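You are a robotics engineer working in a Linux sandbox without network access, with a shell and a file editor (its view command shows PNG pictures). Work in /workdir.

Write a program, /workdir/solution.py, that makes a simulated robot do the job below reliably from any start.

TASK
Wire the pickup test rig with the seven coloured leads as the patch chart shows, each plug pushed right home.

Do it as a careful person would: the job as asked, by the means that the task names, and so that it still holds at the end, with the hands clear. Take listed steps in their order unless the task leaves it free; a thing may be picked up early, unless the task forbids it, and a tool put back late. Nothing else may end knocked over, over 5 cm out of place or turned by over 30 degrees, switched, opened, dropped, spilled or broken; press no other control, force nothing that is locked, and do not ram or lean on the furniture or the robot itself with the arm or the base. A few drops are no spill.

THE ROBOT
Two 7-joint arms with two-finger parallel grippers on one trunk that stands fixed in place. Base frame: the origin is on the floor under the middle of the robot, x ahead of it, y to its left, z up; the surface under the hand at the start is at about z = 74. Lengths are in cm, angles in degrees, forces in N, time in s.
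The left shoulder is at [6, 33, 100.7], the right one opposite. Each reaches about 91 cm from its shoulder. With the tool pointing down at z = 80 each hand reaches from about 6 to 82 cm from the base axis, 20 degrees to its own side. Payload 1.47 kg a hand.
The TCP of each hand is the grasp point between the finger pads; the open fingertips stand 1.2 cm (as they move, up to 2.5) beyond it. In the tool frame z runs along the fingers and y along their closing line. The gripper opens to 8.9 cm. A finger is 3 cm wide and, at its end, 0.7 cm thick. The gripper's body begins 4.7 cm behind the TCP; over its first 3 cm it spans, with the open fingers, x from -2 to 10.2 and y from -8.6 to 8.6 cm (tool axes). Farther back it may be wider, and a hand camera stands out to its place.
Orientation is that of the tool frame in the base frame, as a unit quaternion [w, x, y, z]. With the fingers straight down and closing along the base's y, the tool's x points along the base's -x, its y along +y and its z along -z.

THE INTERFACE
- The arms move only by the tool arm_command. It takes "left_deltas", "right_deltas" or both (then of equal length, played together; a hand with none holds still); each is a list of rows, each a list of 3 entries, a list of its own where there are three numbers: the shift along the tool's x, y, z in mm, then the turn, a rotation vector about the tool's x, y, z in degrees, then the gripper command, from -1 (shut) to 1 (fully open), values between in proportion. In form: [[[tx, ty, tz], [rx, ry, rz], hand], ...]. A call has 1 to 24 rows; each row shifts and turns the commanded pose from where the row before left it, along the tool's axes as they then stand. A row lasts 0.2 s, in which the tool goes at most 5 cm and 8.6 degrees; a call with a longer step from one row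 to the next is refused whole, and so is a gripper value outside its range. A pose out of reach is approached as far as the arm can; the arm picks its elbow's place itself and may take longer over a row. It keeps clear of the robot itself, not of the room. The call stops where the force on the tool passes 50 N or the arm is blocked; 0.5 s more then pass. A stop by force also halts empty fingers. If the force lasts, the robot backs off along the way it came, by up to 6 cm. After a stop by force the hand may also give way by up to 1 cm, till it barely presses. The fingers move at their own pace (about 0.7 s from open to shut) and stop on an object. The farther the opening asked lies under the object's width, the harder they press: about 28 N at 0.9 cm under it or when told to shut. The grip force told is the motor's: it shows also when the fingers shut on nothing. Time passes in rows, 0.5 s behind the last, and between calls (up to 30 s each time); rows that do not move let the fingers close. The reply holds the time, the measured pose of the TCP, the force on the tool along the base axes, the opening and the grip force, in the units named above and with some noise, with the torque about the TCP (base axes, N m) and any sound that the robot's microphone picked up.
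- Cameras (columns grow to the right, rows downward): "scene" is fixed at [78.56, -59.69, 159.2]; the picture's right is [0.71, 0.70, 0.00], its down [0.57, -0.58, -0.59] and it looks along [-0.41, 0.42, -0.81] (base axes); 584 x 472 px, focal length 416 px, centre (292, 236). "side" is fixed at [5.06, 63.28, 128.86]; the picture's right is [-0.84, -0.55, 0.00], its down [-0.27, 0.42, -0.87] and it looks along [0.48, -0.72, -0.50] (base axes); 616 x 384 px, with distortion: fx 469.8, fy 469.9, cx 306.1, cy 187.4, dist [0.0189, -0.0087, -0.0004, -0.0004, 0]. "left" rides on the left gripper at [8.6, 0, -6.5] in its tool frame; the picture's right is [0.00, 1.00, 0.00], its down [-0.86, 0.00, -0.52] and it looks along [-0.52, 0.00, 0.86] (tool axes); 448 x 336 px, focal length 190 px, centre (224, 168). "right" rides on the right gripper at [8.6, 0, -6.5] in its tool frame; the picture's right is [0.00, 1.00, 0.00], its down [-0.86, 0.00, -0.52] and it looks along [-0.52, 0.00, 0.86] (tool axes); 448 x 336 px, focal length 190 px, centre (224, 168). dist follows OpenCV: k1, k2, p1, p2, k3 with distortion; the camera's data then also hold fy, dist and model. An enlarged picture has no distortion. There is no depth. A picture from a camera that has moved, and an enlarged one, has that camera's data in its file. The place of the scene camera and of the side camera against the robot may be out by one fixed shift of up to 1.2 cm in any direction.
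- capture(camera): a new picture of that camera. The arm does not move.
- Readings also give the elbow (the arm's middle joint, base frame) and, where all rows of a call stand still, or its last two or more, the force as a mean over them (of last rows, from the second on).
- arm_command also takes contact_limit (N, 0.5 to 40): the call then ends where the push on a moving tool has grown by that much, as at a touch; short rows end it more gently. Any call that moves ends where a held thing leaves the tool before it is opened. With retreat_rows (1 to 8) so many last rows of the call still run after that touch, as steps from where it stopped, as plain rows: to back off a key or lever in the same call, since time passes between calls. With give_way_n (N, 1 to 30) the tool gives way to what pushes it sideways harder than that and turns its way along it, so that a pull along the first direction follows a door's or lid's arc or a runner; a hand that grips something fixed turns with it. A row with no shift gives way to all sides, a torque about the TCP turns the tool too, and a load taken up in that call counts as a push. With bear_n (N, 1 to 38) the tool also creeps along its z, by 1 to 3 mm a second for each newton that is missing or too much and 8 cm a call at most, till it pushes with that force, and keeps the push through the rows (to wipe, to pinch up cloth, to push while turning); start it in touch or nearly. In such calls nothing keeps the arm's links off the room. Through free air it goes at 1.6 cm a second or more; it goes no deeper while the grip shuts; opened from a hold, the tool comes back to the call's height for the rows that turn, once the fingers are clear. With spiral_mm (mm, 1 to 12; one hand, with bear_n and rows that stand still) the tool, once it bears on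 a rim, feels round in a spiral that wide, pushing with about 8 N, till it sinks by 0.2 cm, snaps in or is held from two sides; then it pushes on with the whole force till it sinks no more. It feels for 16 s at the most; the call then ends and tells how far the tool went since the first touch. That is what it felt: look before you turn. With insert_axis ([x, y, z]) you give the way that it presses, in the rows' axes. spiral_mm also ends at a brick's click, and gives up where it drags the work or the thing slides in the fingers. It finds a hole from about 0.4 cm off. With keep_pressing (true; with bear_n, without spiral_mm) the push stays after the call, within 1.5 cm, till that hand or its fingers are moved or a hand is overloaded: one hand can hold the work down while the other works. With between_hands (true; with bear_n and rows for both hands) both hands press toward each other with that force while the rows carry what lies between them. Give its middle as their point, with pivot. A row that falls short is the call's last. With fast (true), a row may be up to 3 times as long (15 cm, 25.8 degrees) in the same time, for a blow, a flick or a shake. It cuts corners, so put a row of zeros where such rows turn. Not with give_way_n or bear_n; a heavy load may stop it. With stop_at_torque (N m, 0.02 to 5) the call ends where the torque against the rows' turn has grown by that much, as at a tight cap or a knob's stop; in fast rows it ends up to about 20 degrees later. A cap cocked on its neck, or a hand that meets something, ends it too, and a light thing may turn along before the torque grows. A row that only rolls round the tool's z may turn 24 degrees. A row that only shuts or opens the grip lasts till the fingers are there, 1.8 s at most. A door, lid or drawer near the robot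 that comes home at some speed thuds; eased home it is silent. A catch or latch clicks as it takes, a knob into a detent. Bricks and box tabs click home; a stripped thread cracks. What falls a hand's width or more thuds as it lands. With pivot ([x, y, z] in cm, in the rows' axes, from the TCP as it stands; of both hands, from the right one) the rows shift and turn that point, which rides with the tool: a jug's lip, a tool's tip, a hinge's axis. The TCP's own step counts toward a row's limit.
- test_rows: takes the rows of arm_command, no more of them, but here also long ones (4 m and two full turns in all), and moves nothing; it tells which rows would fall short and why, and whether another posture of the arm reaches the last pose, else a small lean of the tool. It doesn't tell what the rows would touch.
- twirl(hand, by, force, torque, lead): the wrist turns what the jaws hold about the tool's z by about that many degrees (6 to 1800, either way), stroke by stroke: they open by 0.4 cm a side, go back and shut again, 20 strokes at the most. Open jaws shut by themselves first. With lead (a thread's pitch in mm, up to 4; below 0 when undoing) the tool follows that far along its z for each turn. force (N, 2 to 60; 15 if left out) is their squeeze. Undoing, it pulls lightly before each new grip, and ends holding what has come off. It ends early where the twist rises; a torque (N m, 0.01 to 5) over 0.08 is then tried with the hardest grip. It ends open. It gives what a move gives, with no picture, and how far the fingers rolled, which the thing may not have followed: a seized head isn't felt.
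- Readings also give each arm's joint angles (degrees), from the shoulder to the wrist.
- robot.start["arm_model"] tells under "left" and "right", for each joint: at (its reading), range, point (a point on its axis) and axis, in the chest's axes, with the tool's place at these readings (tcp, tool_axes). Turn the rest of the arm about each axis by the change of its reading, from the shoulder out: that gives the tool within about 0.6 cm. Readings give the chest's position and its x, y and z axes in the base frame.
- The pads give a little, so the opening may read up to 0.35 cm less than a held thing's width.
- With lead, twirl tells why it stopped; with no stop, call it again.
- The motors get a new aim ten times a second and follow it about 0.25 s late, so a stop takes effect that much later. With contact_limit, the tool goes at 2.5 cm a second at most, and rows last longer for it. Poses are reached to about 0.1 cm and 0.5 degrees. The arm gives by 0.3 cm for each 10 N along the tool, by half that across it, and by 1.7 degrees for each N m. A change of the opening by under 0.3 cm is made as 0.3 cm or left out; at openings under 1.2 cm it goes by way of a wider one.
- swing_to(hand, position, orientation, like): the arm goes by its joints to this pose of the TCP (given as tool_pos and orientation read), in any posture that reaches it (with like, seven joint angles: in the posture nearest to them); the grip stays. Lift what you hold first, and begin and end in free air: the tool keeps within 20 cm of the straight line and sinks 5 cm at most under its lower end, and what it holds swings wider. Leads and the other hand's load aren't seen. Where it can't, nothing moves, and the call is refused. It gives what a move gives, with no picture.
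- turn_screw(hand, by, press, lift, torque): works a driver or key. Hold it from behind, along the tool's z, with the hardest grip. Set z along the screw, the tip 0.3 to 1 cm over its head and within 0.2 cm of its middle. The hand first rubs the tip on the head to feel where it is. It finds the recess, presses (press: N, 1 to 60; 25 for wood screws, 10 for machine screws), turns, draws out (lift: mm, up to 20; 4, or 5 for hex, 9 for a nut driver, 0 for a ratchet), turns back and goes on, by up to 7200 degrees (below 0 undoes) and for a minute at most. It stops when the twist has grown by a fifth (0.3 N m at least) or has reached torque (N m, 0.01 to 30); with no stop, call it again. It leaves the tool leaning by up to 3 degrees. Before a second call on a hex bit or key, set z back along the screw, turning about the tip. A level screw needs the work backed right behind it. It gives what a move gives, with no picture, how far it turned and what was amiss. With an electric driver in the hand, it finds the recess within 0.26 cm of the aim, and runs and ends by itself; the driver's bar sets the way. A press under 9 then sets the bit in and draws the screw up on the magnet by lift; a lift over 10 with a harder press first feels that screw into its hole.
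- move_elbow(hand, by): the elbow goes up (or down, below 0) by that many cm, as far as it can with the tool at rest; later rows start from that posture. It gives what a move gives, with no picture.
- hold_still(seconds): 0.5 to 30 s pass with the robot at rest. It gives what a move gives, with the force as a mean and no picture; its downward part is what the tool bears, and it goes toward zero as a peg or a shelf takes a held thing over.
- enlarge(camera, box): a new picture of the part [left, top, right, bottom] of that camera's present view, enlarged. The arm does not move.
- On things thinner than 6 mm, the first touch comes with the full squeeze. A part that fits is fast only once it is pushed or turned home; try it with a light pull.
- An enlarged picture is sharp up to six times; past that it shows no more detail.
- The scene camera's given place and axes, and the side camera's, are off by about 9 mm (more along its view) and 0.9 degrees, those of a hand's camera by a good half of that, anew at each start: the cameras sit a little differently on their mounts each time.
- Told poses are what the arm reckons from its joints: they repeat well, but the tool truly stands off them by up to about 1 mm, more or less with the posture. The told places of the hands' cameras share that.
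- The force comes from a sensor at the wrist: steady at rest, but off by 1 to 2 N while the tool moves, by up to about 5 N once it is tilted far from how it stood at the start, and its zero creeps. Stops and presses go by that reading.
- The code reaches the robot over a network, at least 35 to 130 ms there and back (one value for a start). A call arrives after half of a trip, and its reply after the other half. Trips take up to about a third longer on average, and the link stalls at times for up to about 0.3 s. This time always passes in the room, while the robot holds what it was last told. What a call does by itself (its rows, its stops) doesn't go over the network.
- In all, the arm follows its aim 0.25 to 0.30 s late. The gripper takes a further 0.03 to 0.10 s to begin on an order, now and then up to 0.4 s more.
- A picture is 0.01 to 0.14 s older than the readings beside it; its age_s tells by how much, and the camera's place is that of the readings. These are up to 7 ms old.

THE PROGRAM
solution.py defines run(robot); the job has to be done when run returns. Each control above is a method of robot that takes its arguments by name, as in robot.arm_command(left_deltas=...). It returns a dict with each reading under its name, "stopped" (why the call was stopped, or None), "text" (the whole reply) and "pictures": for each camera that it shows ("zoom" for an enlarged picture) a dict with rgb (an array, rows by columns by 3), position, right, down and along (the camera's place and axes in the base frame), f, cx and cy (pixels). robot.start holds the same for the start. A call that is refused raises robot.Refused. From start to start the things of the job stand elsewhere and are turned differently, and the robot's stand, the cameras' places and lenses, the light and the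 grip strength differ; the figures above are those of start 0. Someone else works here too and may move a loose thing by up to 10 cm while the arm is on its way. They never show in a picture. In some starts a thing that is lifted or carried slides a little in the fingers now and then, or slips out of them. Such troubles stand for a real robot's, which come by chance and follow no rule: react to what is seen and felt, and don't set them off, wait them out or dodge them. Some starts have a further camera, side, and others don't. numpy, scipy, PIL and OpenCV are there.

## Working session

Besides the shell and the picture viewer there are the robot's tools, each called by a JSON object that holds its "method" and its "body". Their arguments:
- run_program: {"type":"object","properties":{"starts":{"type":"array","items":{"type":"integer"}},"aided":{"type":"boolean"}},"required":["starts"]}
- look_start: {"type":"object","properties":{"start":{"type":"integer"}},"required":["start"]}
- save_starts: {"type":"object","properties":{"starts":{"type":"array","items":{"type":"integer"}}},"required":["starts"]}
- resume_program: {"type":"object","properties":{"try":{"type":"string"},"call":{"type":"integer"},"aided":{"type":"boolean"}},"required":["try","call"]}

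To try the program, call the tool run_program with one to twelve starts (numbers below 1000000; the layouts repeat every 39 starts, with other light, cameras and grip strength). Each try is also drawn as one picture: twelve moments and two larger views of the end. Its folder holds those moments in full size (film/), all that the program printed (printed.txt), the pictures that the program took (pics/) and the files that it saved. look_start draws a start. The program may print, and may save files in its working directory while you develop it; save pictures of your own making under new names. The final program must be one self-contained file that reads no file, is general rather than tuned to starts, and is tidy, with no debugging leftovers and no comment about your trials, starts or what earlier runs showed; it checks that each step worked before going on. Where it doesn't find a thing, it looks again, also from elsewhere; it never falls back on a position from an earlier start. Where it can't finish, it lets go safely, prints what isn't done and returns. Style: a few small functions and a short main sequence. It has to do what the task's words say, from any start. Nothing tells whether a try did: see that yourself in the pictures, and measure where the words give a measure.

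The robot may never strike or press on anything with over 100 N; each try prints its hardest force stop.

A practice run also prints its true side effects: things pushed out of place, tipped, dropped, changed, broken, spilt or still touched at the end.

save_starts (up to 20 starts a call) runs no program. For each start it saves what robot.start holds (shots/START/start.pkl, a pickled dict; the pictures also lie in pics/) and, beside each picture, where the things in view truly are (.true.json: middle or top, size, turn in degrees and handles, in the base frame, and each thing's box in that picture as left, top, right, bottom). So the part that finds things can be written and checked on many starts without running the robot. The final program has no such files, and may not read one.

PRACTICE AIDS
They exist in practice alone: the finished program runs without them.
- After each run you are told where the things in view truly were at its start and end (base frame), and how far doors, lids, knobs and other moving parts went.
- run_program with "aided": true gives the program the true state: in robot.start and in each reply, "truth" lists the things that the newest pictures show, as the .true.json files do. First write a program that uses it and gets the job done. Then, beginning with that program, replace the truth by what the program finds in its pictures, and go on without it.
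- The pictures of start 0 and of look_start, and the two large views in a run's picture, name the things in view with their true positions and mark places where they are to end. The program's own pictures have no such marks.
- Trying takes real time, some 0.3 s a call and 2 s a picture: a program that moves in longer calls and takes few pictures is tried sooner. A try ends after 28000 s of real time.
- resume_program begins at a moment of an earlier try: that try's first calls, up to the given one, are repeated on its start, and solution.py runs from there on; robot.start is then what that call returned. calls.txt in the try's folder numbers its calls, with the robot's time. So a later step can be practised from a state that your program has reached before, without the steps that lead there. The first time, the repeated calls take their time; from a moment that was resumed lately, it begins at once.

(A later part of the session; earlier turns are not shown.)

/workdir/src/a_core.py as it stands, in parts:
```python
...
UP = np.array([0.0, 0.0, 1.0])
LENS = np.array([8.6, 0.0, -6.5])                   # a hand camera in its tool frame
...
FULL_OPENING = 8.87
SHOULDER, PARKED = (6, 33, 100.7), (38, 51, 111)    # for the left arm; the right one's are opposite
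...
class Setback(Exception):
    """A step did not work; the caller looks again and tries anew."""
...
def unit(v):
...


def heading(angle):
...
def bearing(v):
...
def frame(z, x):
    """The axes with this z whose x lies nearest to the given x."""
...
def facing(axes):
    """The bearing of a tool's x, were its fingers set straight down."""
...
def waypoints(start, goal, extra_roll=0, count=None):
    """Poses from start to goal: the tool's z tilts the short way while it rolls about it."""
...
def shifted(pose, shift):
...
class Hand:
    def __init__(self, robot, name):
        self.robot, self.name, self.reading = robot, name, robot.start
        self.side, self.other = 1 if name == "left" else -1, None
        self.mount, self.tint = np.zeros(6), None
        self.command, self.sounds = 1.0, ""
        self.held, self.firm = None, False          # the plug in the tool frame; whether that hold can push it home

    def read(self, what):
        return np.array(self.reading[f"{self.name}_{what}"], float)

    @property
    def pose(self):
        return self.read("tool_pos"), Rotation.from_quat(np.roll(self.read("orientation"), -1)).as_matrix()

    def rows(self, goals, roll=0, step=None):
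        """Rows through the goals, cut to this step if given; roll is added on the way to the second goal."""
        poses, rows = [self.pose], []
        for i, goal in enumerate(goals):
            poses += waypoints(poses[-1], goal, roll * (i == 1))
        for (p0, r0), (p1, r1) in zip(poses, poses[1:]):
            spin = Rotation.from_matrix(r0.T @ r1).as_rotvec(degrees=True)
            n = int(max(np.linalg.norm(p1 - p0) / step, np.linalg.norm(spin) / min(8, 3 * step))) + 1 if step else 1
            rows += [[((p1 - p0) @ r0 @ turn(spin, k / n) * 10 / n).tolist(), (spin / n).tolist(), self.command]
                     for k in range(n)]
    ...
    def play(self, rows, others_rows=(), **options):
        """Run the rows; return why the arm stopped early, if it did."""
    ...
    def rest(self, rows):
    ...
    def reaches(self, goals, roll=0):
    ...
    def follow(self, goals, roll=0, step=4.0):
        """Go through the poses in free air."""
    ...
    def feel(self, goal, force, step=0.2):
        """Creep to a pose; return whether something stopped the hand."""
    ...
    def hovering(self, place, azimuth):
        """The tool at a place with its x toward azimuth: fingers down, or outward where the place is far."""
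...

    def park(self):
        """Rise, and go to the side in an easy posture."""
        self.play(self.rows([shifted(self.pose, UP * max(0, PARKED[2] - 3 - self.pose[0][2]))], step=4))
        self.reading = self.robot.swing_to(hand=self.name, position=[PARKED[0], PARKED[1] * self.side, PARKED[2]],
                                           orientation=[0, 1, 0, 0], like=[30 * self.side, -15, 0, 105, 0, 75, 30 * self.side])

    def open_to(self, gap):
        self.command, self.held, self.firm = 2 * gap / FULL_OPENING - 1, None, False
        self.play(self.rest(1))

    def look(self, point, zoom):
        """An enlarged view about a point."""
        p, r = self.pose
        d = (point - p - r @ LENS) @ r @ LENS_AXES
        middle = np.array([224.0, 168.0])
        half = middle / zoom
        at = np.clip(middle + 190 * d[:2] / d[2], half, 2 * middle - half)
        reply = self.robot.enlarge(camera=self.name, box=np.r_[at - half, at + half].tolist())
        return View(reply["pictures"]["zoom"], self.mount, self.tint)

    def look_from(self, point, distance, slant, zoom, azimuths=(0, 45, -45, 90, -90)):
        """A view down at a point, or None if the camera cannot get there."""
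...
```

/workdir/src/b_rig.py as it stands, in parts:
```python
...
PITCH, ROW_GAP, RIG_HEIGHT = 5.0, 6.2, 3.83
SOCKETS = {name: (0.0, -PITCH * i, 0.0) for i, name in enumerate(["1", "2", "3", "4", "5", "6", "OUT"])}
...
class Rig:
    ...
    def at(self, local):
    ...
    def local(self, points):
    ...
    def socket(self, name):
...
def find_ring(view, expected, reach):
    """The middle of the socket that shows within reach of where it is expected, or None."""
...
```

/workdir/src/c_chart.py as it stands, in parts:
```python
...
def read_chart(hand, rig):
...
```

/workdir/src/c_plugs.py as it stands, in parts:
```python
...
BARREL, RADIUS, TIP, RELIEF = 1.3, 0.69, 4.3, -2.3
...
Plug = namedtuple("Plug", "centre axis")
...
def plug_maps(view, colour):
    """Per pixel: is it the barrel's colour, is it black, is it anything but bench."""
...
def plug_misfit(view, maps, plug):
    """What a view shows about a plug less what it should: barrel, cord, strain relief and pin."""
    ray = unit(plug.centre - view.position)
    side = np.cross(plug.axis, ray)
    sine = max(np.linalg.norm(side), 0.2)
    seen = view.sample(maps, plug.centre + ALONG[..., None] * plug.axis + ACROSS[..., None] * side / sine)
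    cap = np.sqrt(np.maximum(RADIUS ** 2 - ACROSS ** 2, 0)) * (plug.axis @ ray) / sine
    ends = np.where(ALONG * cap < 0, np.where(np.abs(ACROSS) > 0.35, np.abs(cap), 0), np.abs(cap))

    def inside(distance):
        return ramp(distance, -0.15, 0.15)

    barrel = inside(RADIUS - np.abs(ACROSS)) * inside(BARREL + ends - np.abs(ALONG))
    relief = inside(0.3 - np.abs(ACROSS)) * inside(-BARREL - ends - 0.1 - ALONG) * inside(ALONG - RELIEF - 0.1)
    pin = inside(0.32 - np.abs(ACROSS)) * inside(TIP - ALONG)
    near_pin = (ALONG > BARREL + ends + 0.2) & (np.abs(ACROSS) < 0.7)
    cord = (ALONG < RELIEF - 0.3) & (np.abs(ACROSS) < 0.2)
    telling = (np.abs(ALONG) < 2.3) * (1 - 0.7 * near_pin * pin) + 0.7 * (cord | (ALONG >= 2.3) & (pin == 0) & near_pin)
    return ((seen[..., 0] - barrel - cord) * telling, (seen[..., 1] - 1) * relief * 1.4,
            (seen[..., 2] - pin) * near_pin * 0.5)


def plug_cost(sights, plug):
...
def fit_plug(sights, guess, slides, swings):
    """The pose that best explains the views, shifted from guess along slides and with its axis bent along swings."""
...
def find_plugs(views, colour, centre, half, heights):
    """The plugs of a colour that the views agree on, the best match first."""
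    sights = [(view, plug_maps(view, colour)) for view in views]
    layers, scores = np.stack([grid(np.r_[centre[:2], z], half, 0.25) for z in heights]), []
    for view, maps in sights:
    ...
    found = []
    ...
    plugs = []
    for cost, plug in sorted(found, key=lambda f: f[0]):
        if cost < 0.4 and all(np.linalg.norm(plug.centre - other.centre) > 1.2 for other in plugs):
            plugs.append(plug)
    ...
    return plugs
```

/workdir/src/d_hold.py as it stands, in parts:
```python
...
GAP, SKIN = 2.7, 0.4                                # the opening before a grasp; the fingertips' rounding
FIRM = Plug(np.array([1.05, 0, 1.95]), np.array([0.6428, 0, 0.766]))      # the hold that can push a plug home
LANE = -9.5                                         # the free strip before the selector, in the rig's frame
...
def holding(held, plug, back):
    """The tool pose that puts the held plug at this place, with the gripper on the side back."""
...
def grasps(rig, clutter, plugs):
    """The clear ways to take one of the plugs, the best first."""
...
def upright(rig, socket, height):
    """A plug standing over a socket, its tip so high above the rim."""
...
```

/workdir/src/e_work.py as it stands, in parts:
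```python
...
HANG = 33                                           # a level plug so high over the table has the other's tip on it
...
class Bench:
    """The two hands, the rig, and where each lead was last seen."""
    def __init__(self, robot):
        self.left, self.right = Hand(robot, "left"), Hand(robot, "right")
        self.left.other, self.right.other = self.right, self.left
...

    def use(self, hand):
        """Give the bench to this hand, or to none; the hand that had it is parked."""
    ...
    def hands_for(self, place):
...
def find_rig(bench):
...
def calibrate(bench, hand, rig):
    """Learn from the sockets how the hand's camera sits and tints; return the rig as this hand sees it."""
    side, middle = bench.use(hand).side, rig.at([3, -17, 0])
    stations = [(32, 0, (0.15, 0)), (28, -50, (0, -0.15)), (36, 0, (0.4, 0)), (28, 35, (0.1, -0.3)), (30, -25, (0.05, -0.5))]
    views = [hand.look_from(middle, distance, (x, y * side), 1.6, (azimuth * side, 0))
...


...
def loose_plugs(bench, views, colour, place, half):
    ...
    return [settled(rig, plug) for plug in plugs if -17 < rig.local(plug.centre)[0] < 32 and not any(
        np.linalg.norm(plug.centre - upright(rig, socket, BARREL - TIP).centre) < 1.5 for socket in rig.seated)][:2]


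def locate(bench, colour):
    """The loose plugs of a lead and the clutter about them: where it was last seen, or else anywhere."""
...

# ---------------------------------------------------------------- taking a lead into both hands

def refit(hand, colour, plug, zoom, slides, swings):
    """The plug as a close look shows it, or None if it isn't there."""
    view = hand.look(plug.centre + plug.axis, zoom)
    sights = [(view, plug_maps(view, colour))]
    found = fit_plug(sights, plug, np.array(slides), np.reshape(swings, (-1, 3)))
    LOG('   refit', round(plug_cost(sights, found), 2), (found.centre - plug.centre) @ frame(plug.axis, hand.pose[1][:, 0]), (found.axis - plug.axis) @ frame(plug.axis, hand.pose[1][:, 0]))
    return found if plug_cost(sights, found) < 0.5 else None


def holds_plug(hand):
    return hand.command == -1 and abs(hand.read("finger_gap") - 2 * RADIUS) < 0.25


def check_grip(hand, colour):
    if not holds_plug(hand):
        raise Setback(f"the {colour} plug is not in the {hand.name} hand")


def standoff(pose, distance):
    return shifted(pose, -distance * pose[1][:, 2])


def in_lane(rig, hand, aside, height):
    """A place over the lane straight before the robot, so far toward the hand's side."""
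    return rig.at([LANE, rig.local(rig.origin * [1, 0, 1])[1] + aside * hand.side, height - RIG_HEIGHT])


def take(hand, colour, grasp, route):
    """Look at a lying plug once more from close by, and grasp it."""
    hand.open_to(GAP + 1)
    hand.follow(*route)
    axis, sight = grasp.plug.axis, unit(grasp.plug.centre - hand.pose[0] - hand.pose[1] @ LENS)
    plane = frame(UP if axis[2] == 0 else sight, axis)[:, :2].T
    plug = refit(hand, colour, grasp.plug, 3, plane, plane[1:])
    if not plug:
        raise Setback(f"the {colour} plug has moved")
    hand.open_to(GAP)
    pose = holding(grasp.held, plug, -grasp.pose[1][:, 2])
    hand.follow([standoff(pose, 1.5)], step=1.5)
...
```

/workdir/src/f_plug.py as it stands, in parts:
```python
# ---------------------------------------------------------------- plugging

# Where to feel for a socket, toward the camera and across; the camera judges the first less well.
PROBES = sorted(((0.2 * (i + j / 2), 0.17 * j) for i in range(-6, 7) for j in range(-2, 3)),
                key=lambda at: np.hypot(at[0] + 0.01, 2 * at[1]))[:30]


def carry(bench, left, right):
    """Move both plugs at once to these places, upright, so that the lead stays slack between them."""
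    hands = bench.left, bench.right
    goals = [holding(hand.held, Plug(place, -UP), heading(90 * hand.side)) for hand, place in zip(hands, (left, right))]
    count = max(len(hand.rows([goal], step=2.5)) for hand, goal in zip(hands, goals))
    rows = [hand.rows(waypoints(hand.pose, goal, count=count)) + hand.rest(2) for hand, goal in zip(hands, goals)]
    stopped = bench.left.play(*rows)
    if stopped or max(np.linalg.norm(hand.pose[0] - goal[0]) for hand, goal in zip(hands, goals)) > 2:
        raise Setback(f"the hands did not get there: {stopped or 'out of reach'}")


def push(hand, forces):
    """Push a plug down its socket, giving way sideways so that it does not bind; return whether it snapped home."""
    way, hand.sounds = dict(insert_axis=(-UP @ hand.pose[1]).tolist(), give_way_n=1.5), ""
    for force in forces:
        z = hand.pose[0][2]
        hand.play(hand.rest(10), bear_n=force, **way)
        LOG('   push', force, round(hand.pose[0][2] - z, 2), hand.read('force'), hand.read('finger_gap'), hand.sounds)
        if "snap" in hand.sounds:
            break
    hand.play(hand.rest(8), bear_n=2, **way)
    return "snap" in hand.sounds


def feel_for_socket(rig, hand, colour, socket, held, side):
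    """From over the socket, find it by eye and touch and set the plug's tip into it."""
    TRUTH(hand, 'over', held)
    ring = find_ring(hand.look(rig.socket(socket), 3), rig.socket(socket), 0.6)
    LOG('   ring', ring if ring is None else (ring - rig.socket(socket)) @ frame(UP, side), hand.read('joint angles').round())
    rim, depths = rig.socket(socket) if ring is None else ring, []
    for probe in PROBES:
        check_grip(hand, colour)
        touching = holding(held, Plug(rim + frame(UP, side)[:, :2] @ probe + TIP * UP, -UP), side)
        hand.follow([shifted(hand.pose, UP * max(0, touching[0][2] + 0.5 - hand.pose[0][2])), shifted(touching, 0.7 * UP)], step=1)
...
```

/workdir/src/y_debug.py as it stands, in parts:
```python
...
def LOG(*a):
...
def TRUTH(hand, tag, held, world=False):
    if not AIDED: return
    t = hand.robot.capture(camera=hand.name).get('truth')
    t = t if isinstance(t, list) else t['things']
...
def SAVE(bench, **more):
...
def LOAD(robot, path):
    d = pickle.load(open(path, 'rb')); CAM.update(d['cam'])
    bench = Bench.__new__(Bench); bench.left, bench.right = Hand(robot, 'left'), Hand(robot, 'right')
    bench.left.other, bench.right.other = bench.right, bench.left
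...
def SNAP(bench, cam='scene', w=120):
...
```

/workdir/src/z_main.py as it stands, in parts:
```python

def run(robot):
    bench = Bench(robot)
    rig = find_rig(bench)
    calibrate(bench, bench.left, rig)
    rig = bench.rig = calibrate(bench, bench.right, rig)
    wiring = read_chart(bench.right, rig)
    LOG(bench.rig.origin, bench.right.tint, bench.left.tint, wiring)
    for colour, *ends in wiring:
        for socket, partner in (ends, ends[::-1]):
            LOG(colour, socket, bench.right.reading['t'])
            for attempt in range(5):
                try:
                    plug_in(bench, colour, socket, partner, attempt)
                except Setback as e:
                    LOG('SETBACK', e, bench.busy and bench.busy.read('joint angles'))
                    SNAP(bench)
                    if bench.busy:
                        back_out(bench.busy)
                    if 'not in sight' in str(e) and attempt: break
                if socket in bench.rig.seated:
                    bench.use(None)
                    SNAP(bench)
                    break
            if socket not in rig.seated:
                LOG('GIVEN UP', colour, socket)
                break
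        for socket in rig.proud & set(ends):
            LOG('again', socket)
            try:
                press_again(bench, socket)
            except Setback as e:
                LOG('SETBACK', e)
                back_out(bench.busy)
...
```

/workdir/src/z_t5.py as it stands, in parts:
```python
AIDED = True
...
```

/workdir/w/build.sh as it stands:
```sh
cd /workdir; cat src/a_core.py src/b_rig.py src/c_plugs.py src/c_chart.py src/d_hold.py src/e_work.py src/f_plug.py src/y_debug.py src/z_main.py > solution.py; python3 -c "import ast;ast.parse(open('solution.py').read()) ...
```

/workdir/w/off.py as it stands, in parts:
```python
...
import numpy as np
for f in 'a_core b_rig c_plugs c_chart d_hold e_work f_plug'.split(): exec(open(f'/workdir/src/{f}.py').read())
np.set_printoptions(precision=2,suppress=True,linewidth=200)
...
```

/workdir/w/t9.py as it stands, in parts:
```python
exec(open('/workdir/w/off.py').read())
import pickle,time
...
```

```bash
cd /workdir && python3 - <<'EOF'
s=open('src/c_plugs.py').read()
s=s.replace("(seen[..., 2] - pin) * near_pin * 0.5)","(seen[..., 2] - pin) * near_pin * 0.5 * (1 - abs(plug.axis[2])))   # an upright pin mirrors the bench")
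s=s.replace("if cost < 0.4 and all","if cost < 0.28 and all")
open('src/c_plugs.py','w').write(s)

s=open('src/a_core.py').read()
s=s.replace('''        self.held, self.firm = None, False          # the plug in the tool frame; whether that hold can push it home
''','''        self.held, self.deep = None, False          # the plug in the tool frame; whether it was taken deep
''')
s=s.replace("self.command, self.held, self.firm = 2 * gap / FULL_OPENING - 1, None, False","self.command, self.deep = 2 * gap / FULL_OPENING - 1, False")
s=s.replace('''    def park(self):
''','''    def rise(self, height):
        self.play(self.rows([shifted(self.pose, UP * max(0, height - self.pose[0][2]))], step=3))

    def park(self):
''')
s=s.replace("        self.play(self.rows([shifted(self.pose, UP * max(0, PARKED[2] - 3 - self.pose[0][2]))], step=4))\n","        self.rise(PARKED[2] - 3)\n")
s=s.replace('''    def look(self, point, zoom):
''','''    @property
    def loaded(self):
        return self.command == -1 and self.read("finger_gap") > 0.15

    def look(self, point, zoom):
''')
open('src/a_core.py','w').write(s)

s=open('src/e_work.py').read()
a=s.index('# ---------------------------------------------------------------- taking a lead into both hands')
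open('src/e_work.py','w').write(s[:a].rstrip()+'\n')
open('src/e_take.py','w').write('''

# ---------------------------------------------------------------- taking a lead into both hands

def refit(hand, colour, plug, zoom, slides, swings):
    """The plug as a close look shows it, or None if it isn't there."""
    view = hand.look(plug.centre + plug.axis, zoom)
    sights = [(view, plug_maps(view, colour))]
    found = fit_plug(sights, plug, np.array(slides), np.reshape(swings, (-1, 3)))
    LOG('   refit', round(plug_cost(sights, found), 2), (found.centre - plug.centre) @ frame(plug.axis, hand.pose[1][:, 0]), (found.axis - plug.axis) @ frame(plug.axis, hand.pose[1][:, 0]))
    return found if plug_cost(sights, found) < 0.5 else None


def holds_barrel(hand):
    return hand.loaded and abs(hand.read("finger_gap") - 2 * RADIUS) < 0.25


def ready(hand):
    return hand.deep and holds_barrel(hand)


def grip(hand, colour, held, deep):
    hand.open_to(0)
    hand.held, hand.deep = held, deep
    if not holds_barrel(hand):
        hand.open_to(GAP)
        raise Setback(f"the {hand.name} hand missed the {colour} plug")


def standoff(pose, distance):
    return shifted(pose, -distance * pose[1][:, 2])


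def let_go(hand):
    hand.open_to(GAP)
    hand.play(hand.rows([standoff(hand.pose, 5)], step=1))


def in_lane(rig, hand, aside, height):
    """A place over the lane straight before the robot, so far toward the hand's side."""
    return rig.at([LANE, rig.local(rig.origin * [1, 0, 1])[1] + aside * hand.side, height - RIG_HEIGHT])


def presenting(hand, place):
    """The tool pose that holds a plug upright at a place, the gripper leaning to its own side."""
    return holding(FIRM, Plug(place, -UP), heading(90 * hand.side))


def take(hand, colour, grasp, route):
    """Look at a lying plug once more from close by, and grasp it."""
    hand.open_to(GAP + 1)
    hand.follow(*route)
    axis, sight = grasp.plug.axis, unit(grasp.plug.centre - hand.pose[0] - hand.pose[1] @ LENS)
    plane = frame(UP if axis[2] == 0 else sight, axis)[:, :2].T
    plug = refit(hand, colour, grasp.plug, 3, plane, plane[1:])
    if not plug:
        raise Setback(f"the {colour} plug has moved")
    hand.open_to(GAP)
    pose = holding(grasp.held, plug, -grasp.pose[1][:, 2])
    hand.follow([standoff(pose, 1.5)], step=1.5)
    if hand.feel(pose, 4):
        hand.follow([shifted(hand.pose, 0.12 * UP)])
    grip(hand, colour, grasp.held, False)


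def pick_up(bench, colour):
    """Lift a lead by one plug and carry it round the rig to the lane."""
    rig = bench.rig
    plugs, clutter = locate(bench, colour)
    bench.use(None)
    for grasp, hand in product(grasps(rig, clutter, plugs)[:12], bench.hands_for(plugs[0].centre)):
        y = rig.local(grasp.plug.centre)[1]
        corner = rig.at([LANE, max(y, 12) if y > 3 else min(y, -45) if y < -37 else y, HANG + 4 - RIG_HEIGHT])
        places = np.r_[grasp.pose[0][:2], corner[2]], corner
        way = [shifted(grasp.pose, 8 * UP)] + [hand.hovering(place, facing(grasp.pose[1])) for place in places]
        route = hand.route(standoff(grasp.pose, 6), [grasp.pose] + way)
        if route:
            LOG(' pick', hand.name, round(grasp.cost, 1), rig.local(grasp.plug.centre), grasp.plug.axis, grasp.held.axis, grasp.pose[1][:, 2])
            take(bench.use(hand), colour, grasp, route)
            hand.follow(way, step=2.5)
            return hand
    raise Setback(f"no hand can take the {colour} lead")


def dangle(rig, holder):
    """Let the lead hang still from this hand alone: its free plug is set on the table and slowly lifted off."""
    other, length = holder.other, HANG - np.interp(holder.held.axis[2], (-1, 0, 1), (-2.5, 0, 4.5))
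    high, low = (holder.hovering(in_lane(rig, holder, 3, length + lift), 90 * holder.side) for lift in (2, -2.5))
    if other.loaded:
        other.follow([presenting(other, in_lane(rig, other, 8, 16))], step=2.5)
    else:
        holder.rise(high[0][2])
    route = holder.route(high)
    if not route:
        raise Setback(f"the {holder.name} hand cannot bring the lead to the lane")
    holder.follow(*route, step=2.5)
    if other.loaded:
        other.follow([presenting(other, in_lane(rig, other, 3, 8))], step=2.5)
    holder.follow([low], step=1)
    other.open_to(FULL_OPENING)
    holder.follow([high], step=0.25)


def catch(rig, hand, colour):
    """Take the hanging plug deep between the fingers."""
    place, back = in_lane(rig, hand, -2, TIP + 2), heading(90 * hand.side)
    leans = [angle * hand.side for angle in (50, 130, 90)]
    views = [hand.look_from(place, 26, -1.1 * heading(lean), 2.8, (lean,)) for lean in leans]
    plugs = find_plugs([view for view in views if view], colour, place, 7, place[2] + np.arange(-4, 5, 0.5))
    plug = next((plug for plug in plugs if plug.axis[2] < -0.7), None)
    if not plug:
        raise Setback(f"the {colour} plug does not hang in sight")
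    LOG(' hangs', hand.name, plug.centre - place, plug.axis)
    hand.open_to(GAP + 1.5)
    pose = holding(FIRM, plug, back)
    hand.follow([shifted(pose, 5 * back)])
    hand.follow([pose], step=1)
    position, axes = hand.pose
    grip(hand, colour, Plug((plug.centre - position) @ axes * [1, 0, 1], unit(plug.axis @ axes * [1, 0, 1])), True)
    TRUTH(hand, 'shut', hand.held)


def take_both_ends(bench, colour):
    """Get one plug of the lead deep into each hand."""
    while not all(map(ready, bench.hands)):
        holder = max(bench.hands, key=lambda hand: hand.loaded + ready(hand))
        if not holder.loaded:
            holder = pick_up(bench, colour)
        dangle(bench.rig, holder)
        catch(bench.rig, holder.other, colour)
''')
s=open('src/e_work.py').read()
s=s.replace('self.left, self.right = Hand(robot, "left"), Hand(robot, "right")','self.hands = self.left, self.right = Hand(robot, "left"), Hand(robot, "right")')
s=s.replace('''        bench.use(hand)
        views''','''        bench.use(hand).open_to(FULL_OPENING)
        views''')
open('src/e_work.py','w').write(s)

open('src/f_plug.py','w').write('''

# ---------------------------------------------------------------- plugging

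# Where to feel for a socket, toward the camera and across; the camera judges the first less well.
PROBES = sorted(((0.18 * (i + j / 2), 0.15 * j) for i in range(-6, 7) for j in range(-2, 3)),
                key=lambda at: np.hypot(at[0] + 0.01, 2 * at[1]))[:20]
HOME, ALOFT = BARREL - TIP, 13                      # heights of a plug's tip over the rim


def carry(bench, left, right):
    """Move both plugs at once to these places, so that the lead stays slack between them."""
    moves = [(hand, presenting(hand, place)) for hand, place in zip(bench.hands, (left, right))]
    count = max(len(hand.rows([goal], step=2.5)) for hand, goal in moves)
    stopped = bench.left.play(*(hand.rows(waypoints(hand.pose, goal, count=count)) + hand.rest(2) for hand, goal in moves))
    if stopped or max(np.linalg.norm(hand.pose[0] - goal[0]) for hand, goal in moves) > 2:
        raise Setback(f"the hands did not get there: {stopped or 'out of reach'}")


def gather(bench):
    """Bring the two held plugs side by side, high over the lane."""
    carry(bench, *(in_lane(bench.rig, hand, 6, RIG_HEIGHT + TIP + ALOFT) for hand in bench.hands))


def check_hold(hand, colour):
    """Look for any slide of the plug between the pads."""
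    position, axes = hand.pose
    axis = axes @ hand.held.axis
    TRUTH(hand, 'check', hand.held)
    plug = holds_barrel(hand) and refit(hand, colour, Plug(position + axes @ hand.held.centre, axis), 2.6, [axis], [])
    if not holds_barrel(hand):
        raise Setback(f"the {colour} plug has slipped in the {hand.name} hand")


def sight_rim(rig, hand, socket, side):
    """The socket's mouth as this arm reckons it, from two heights on the way down."""
    expected, sights = rig.socket(socket), []
    for height in (10, 3):
        hand.follow([holding(hand.held, upright(rig, socket, height), side)], step=2)
        view = hand.look(expected, 4)
        ring = find_ring(view, expected, 0.6)
        if ring is not None:
            sights.append((ring, (view.position - ring) / (view.position - ring)[2]))
    if not sights:
        LOG('   ring unseen')
        return expected
    (ring, ray), (apart, spread) = sights[-1], np.subtract(sights[0], sights[-1])
    LOG('   ring', len(sights), (ring - expected) @ frame(UP, side), (-(apart @ spread) / (spread @ spread + 0.04)).round(2), apart @ frame(UP, side))
    return ring - ray * (apart @ spread) / (spread @ spread + 0.04)


def feel_for_socket(hand, rim, side):
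    """Dab the plug's tip about the rim until it sinks in; return whether it did."""
    notes = []
    for probe in PROBES:
        touching = holding(hand.held, Plug(rim + frame(UP, side)[:, :2] @ probe + TIP * UP, -UP), side)
        hand.follow([shifted(hand.pose, UP * max(0, touching[0][2] + 0.3 - hand.pose[0][2])), shifted(touching, 0.45 * UP)], step=1)
        hand.feel(shifted(touching, -UP), 3, step=0.12)
        notes.append(((hand.pose[0] + hand.pose[1] @ (hand.held.centre + TIP * hand.held.axis) - rim) @ frame(UP, side)).round(2).tolist())
        if touching[0][2] - hand.pose[0][2] > 0.65:
            LOG('   probes', len(notes), str(notes).replace(', ', ','))
            return True
    LOG('   probes none', str(notes).replace(', ', ','))
    return False


def push(hand, forces):
    """Push a plug down its socket, giving way sideways so that it does not bind; return whether it snapped home."""
    way, hand.sounds = dict(insert_axis=(-UP @ hand.pose[1]).tolist(), give_way_n=1.5), ""
    for force in forces:
        z = hand.pose[0][2]
        hand.play(hand.rest(10), bear_n=force, **way)
        LOG('   push', force, round(hand.pose[0][2] - z, 2), hand.read('force'), hand.read('finger_gap'), hand.sounds)
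        if "snap" in hand.sounds:
            break
    hand.play(hand.rest(8), bear_n=2, **way)
    return "snap" in hand.sounds


def press_shoulder(hand, top):
    """Pinch a plug that stands in its socket by the strain relief and push on its barrel; return whether it snapped."""
    for lift in (0.7, 1.2, 1.7):
        hand.open_to(GAP - 0.5)
        pinch = top + lift * UP - hand.pose[1] @ [1.0, 0, 2.1], hand.pose[1]
        hand.follow([shifted(hand.pose, UP * (pinch[0] - hand.pose[0])[2]), pinch], step=1)
        hand.open_to(0)
        if hand.read("finger_gap") < 1.0:
            return push(hand, (16, 22, 28))
    return False


def pull_out(rig, hand, colour, socket, side):
    """Take a plug that stands in its socket deep between the fingers, and draw it out."""
    pose = holding(FIRM, upright(rig, socket, HOME + 0.1), side)
    hand.open_to(GAP)
    hand.follow([standoff(pose, 3)], step=2)
    hand.feel(pose, 6, step=0.4)
    grip(hand, colour, FIRM, True)
    rig.seated.pop(socket, None)
    for _ in range(4):
        hand.play(hand.rows([shifted(hand.pose, 0.5 * UP)], step=0.2) + hand.rest(2))
        LOG('   pull', hand.read('force'), hand.read('finger_gap'), hand.reading.get('heard'))
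    hand.follow([shifted(hand.pose, 3 * UP)], step=0.5)
    TRUTH(hand, 'pulled', hand.held)


def sweep(rig, hand, socket, side):
    """Stir the plug's pin round the socket, to move the cords off it."""
    low = holding(hand.held, upright(rig, socket, 0.35), side)
    hand.follow([shifted(low, min(2.5, angle / 100) * heading(angle)) for angle in range(0, 600, 40)] + [shifted(low, 2 * UP)], step=1)


def lean_for(rig, hand, socket):
    """The side to which the gripper leans over a socket."""
    for side in leans(rig, socket, FIRM):
        if hand.reaches([holding(FIRM, upright(rig, socket, height), side) for height in (10, HOME - 0.3)]):
            return side
    raise Setback(f"the {hand.name} hand cannot reach socket {socket}")


def plug_in(bench, hand, colour, socket):
    """Bring the held plug over its socket, put it in, push it home and let go."""
    rig = bench.rig
    side = lean_for(rig, hand, socket)
    for _ in range(3):
        rim = sight_rim(rig, hand, socket, side)
        check_hold(hand, colour)
        if feel_for_socket(hand, rim, side):
            snapped = push(hand, (15, 19, 22))
            tip = hand.pose[0] + hand.pose[1] @ (hand.held.centre + TIP * hand.held.axis)
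            LOG('   tip', hand.name, socket, round(bearing(side)), (tip - rim) @ frame(UP, side))
            if snapped or press_shoulder(hand, np.r_[tip[:2], max(tip[2] + TIP + BARREL, rim[2] + 2 * BARREL + 0.6)]):
                rig.seated[socket] = colour
                let_go(hand)
                hand.park()
                return
            hand.look(rim + UP, 2.5)
            pull_out(rig, hand, colour, socket, side)
        SNAP(bench)
        sweep(rig, hand, socket, side)
    hand.deep = False
    raise Setback(f"the {colour} plug does not go into socket {socket}")


def connect(bench, colour, near, far):
    """Plug one lead in: the right hand's end into the far socket, then the left hand's into the near one."""
    rig = bench.rig
    if far in rig.seated and not ready(bench.left):
        side = leans(rig, far, FIRM)[0]
        bench.right.follow(*bench.right.route(holding(FIRM, upright(rig, far, 6), side)))
        pull_out(rig, bench.right, colour, far, side)
        regroup(bench, colour)
    if far not in rig.seated:
        take_both_ends(bench, colour)
        gather(bench)
        carry(bench, rig.at([-6, SOCKETS[far][1] + 7, TIP + ALOFT]), upright(rig, far, ALOFT).centre)
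        plug_in(bench, bench.right, colour, far)
    plug_in(bench, bench.left, colour, near)
    bench.busy = None


def regroup(bench, colour):
    """After a setback: hands that still have the lead keep it, the others get out of the way."""
    for hand in bench.hands:
        if hand.command == -1:
            bench.places[colour] = np.r_[hand.pose[0][:2], bench.rig.table + 1]
        if not hand.loaded:
            let_go(hand)
            hand.park()
    if all(hand.loaded for hand in bench.hands):
        for hand in bench.hands:
            hand.rise(bench.rig.origin[2] + TIP + ALOFT)
        gather(bench)
''')
for f in ('w/build.sh','w/test.sh'):
    t=open(f).read().replace('src/e_work.py','src/e_work.py src/e_take.py'); open(f,'w').write(t)
t=open('w/off.py').read().replace('e_work f_plug','e_work e_take f_plug'); open('w/off.py','w').write(t)
s=open('src/y_debug.py').read()
s=s.replace("bench.left, bench.right = Hand(robot, 'left'), Hand(robot, 'right')","bench.hands = bench.left, bench.right = Hand(robot, 'left'), Hand(robot, 'right')")
s=s.replace("    if not AIDED: return\n","    if 'truth' not in hand.reading: return\n")
open('src/y_debug.py','w').write(s)
open('src/z_main.py','w').write('''
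def run(robot):
    bench = Bench(robot)
    rig = find_rig(bench)
    calibrate(bench, bench.left, rig)
    rig = bench.rig = calibrate(bench, bench.right, rig)
    wiring = read_chart(bench.right, rig)
    LOG(bench.rig.origin, bench.right.tint, bench.left.tint)
    SNAP(bench)
    work(bench, wiring)

def work(bench, wiring):
    rig = bench.rig
    for colour, near, far in wiring:
        if near in rig.seated: continue
        LOG('==', colour, near, far)
        SAVE(bench, wiring=wiring)
        for attempt in range(5):
            try:
                if attempt:
                    regroup(bench, colour)
                connect(bench, colour, near, far)
                break
            except Setback as e:
                LOG('SETBACK', e, [h.read('joint angles').round() for h in bench.hands], [h.read('finger_gap') for h in bench.hands])
                SNAP(bench)
        else:
            LOG('GIVEN UP', colour)
            return
        SNAP(bench)
    LOG('END', len(rig.seated), bench.right.reading['t'])
''')
EOF
sed -i 's/BARREL - TIP).centre) < 1.5/HOME).centre) < 1.5/' src/e_work.py; sh w/build.sh
```

```text
(no output)
```

{"method": "run_program", "body": {"starts": [0,11,24], "aided": true}}

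```text
start 0: the program ran to its end; ended at 274 s after 185 calls; force stops 0; side effects: tr red lead a is still touched; picture: runs/035_start0/film.png
truly, at the start (base frame, cm): green patch lead middle [30.7, 19.5, 74.4]; green plug middle [39.1, 24.6, 74.7], turned -70.0 degrees; green plug middle [40.3, 21.8, 74.7], turned -67.0 degrees; red patch lead middle [32.6, 14.9, 74.3]; red plug middle [42.6, 15.8, 74.7], turned -93.0 degrees; red plug middle [41.8, 11.8, 74.7], turned -96.0 degrees; white patch lead middle [60.1, 26.1, 74.3]; white plug middle [50.8, 29.5, 74.7], turned 82.0 degrees; white plug middle [50.2, 25.4, 74.7], turned 82.0 degrees; purple patch lead middle [65.8, 11.5, 74.3]; purple plug middle [57.4, 16.9, 74.7], turned 69.0 degrees; purple plug middle [55.9, 12.9, 74.7], turned 69.0 degrees; blue patch lead middle [26.7, -38.1, 74.3]; blue plug middle [33.6, -31.0, 74.7], turned -56.0 degrees; blue plug middle [35.9, -34.5, 74.7], turned -56.0 degrees; orange patch lead middle [38.1, -50.1, 74.3]
truly, at the end (base frame, cm): green patch lead middle [30.8, 19.4, 74.3]; green plug middle [39.3, 24.2, 74.7], turned -73.0 degrees; green plug middle [40.5, 21.5, 74.7], turned -67.0 degrees; red patch lead middle [32.2, -1.9, 95.3]; red plug middle [33.6, 4.3, 107.3], turned 0.0 degrees; red plug middle [33.0, -1.8, 78.9], turned -179.0 degrees; white patch lead middle [60.1, 26.1, 74.3]; white plug middle [50.8, 29.5, 74.7], turned 82.0 degrees; white plug middle [50.2, 25.4, 74.7], turned 82.0 degrees; purple patch lead middle [65.8, 11.5, 74.3]; purple plug middle [57.4, 16.9, 74.7], turned 69.0 degrees; purple plug middle [55.9, 12.9, 74.7], turned 69.0 degrees; blue patch lead middle [26.7, -38.1, 74.3]; blue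 plug middle [33.6, -31.0, 74.7], turned -56.0 degrees; blue plug middle [35.9, -34.5, 74.7], turned -56.0 degrees; orange patch lead middle [38.1, -50.1, 74.3]

start 11: the program ran to its end; ended at 268 s after 197 calls; force stops 0; side effects: tr red lead b is still touched; picture: runs/035_start11/film.png
truly, at the start (base frame, cm): green patch lead middle [26.6, 36.1, 74.3]; green plug middle [35.5, 40.5, 74.7], turned -76.0 degrees; green plug middle [36.5, 36.4, 74.7], turned -76.0 degrees; red patch lead middle [27.0, 29.0, 74.3]; red plug middle [36.4, 32.0, 74.7], turned -84.0 degrees; red plug middle [36.9, 27.8, 74.7], turned -84.0 degrees; white patch lead middle [57.3, 42.7, 74.3]; white plug middle [47.4, 42.7, 74.7], turned 102.0 degrees; white plug middle [48.3, 38.6, 74.7], turned 102.0 degrees; purple patch lead middle [64.6, 26.2, 74.3]; purple plug middle [56.1, 30.5, 74.7], turned 67.0 degrees; purple plug middle [54.4, 26.6, 74.7], turned 67.0 degrees; blue patch lead middle [25.8, -29.3, 74.3]; blue plug middle [32.3, -21.8, 74.7], turned -53.0 degrees; blue plug middle [34.9, -25.1, 74.7], turned -53.0 degrees; orange patch lead middle [32.1, -38.6, 74.3]
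truly, at the end (base frame, cm): green patch lead middle [26.6, 36.1, 74.3]; green plug middle [35.5, 40.5, 74.7], turned -76.0 degrees; green plug middle [36.5, 36.4, 74.7], turned -76.0 degrees; red patch lead middle [29.2, -2.5, 95.2]; red plug middle [27.7, -2.5, 78.7], turned 156.0 degrees; red plug middle [28.8, 4.2, 107.2], turned 0.0 degrees; white patch lead middle [57.3, 42.7, 74.3]; white plug middle [47.4, 42.7, 74.7], turned 102.0 degrees; white plug middle [48.3, 38.6, 74.7], turned 102.0 degrees; purple patch lead middle [64.6, 26.2, 74.3]; purple plug middle [56.1, 30.5, 74.7], turned 67.0 degrees; purple plug middle [54.4, 26.6, 74.7], turned 67.0 degrees; blue patch lead middle [25.8, -29.3, 74.3]; blue plug middle [32.3, -21.8, 74.7], turned -53.0 degrees; blue plug middle [34.9, -25.1, 74.7], turned -53.0 degrees; orange patch lead middle [32.1, -38.6, 74.3]

start 24: the program ran to its end; ended at 270 s after 182 calls; force stops 0; side effects: tr red lead b is still touched; picture: runs/035_start24/film.png
truly, at the start (base frame, cm): green patch lead middle [46.6, 17.9, 74.3]; green plug middle [56.2, 20.8, 74.7], turned -86.0 degrees; green plug middle [56.5, 16.6, 74.7], turned -86.0 degrees; red patch lead middle [42.2, 4.3, 74.3]; red plug middle [50.5, 9.7, 74.7], turned -69.0 degrees; red plug middle [52.0, 5.8, 74.7], turned -69.0 degrees; white patch lead middle [85.1, 16.5, 74.3]; white plug middle [75.5, 19.2, 74.7], turned 86.0 degrees; white plug middle [75.3, 15.0, 74.7], turned 86.0 degrees; purple patch lead middle [75.7, 11.9, 74.3]; purple plug middle [65.7, 13.3, 74.7], turned 100.0 degrees; purple plug middle [66.4, 9.2, 74.7], turned 100.0 degrees; blue patch lead middle [48.5, -44.8, 74.3]; blue plug middle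 [58.5, -43.9, 74.7], turned -97.0 degrees; blue plug middle [57.9, -48.1, 74.7], turned -97.0 degrees; orange patch lead middle [51.8, -54.6, 74.3]
truly, at the end (base frame, cm): green patch lead middle [46.6, 17.9, 74.3]; green plug middle [56.2, 20.8, 74.7], turned -86.0 degrees; green plug middle [56.5, 16.6, 74.7], turned -86.0 degrees; red patch lead middle [49.1, -2.9, 95.3]; red plug middle [48.1, -3.5, 78.8], turned 161.0 degrees; red plug middle [48.5, 4.2, 107.2], turned 0.0 degrees; white patch lead middle [85.1, 16.5, 74.3]; white plug middle [75.5, 19.2, 74.7], turned 86.0 degrees; white plug middle [75.3, 15.0, 74.7], turned 86.0 degrees; purple patch lead middle [75.7, 11.9, 74.3]; purple plug middle [65.7, 13.3, 74.7], turned 100.0 degrees; purple plug middle [66.4, 9.2, 74.7], turned 100.0 degrees; blue patch lead middle [48.5, -44.8, 74.3]; blue plug middle [58.5, -43.9, 74.7], turned -97.0 degrees; blue plug middle [57.9, -48.1, 74.7], turned -97.0 degrees; orange patch lead middle [51.8, -54.6, 74.3]
```

```bash
cd /workdir && cut -c1-150 runs/035_start0/log.txt | tail -n +8 | head -30; ls runs/035_start0/pics | grep png | tr '\n' ' ' | sed 's/.png//g'; python3 w/mi.py 035_start0 3 440 108-125
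```

```text
   found green 0.11 0.26 [38.17 24.18 74.68] [ 0.94  0.35 -0.01]
   found white 0.12 0.32 [51.23 25.19 74.79] [-0.99  0.12  0.07]
   found white 0.13 0.33 [51.8  29.34 74.8 ] [-0.99  0.13  0.08]
   found red 0.05 0.23 [40.84 11.76 74.67] [ 0.99 -0.11 -0.01]
   found red 0.05 0.23 [41.61 15.74 74.67] [ 1.   -0.04 -0.02]
 pick left -0.2 [-1.34 12.22 -3.14] [ 1.   -0.04 -0.  ] [1. 0. 0.] [-0. -0. -1.]
   refit 0.06 [ 0.03  0.   -0.15] [ 0.01  0.   -0.  ]
SETBACK the red plug does not hang in sight [array([ 29., -15.,  16., 112.,   4.,  83., 134.]), array([-10., -32.,  43., 145.,  43.,  59.,  97.])] [ar
SETBACK the red plug does not hang in sight [array([ 32., -14.,  14., 111.,   3.,  83., 134.]), array([-11., -32.,  43., 145.,  44.,  58.,  96.])] [ar
SETBACK the red plug does not hang in sight [array([ 31., -14.,  14., 111.,   4.,  83., 134.]), array([-11., -32.,  44., 145.,  44.,  58.,  96.])] [ar
SETBACK the red plug does not hang in sight [array([ 30., -14.,  15., 111.,   4.,  83., 134.]), array([-11., -32.,  44., 145.,  43.,  58.,  96.])] [ar
SETBACK the red plug does not hang in sight [array([ 30., -14.,  15., 111.,   4.,  83., 134.]), array([-11., -32.,  44., 145.,  43.,  58.,  96.])] [ar
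GIVEN UP red
000_left 000_right 000_scene 000_side 010_zoom 017_zoom 020_zoom 024_zoom 027_zoom 031_zoom 037_zoom 041_zoom 044_zoom 048_zoom 051_zoom 055_zoom 056_zoom 065_zoom 069_zoom 072_zoom 080_zoom 084_zoom 087_zoom 096_zoom 116_zoom 119_zoom 123_zoom 124_zoom 139_zoom 142_zoom 146_zoom 147_zoom 163_zoom 166_zoom 169_zoom 170_zoom 186_zoom 189_zoom 192_zoom 194_zoom 208_zoom 212_zoom 215_zoom 216_zoom /workdir/runs/035_start0 4
```

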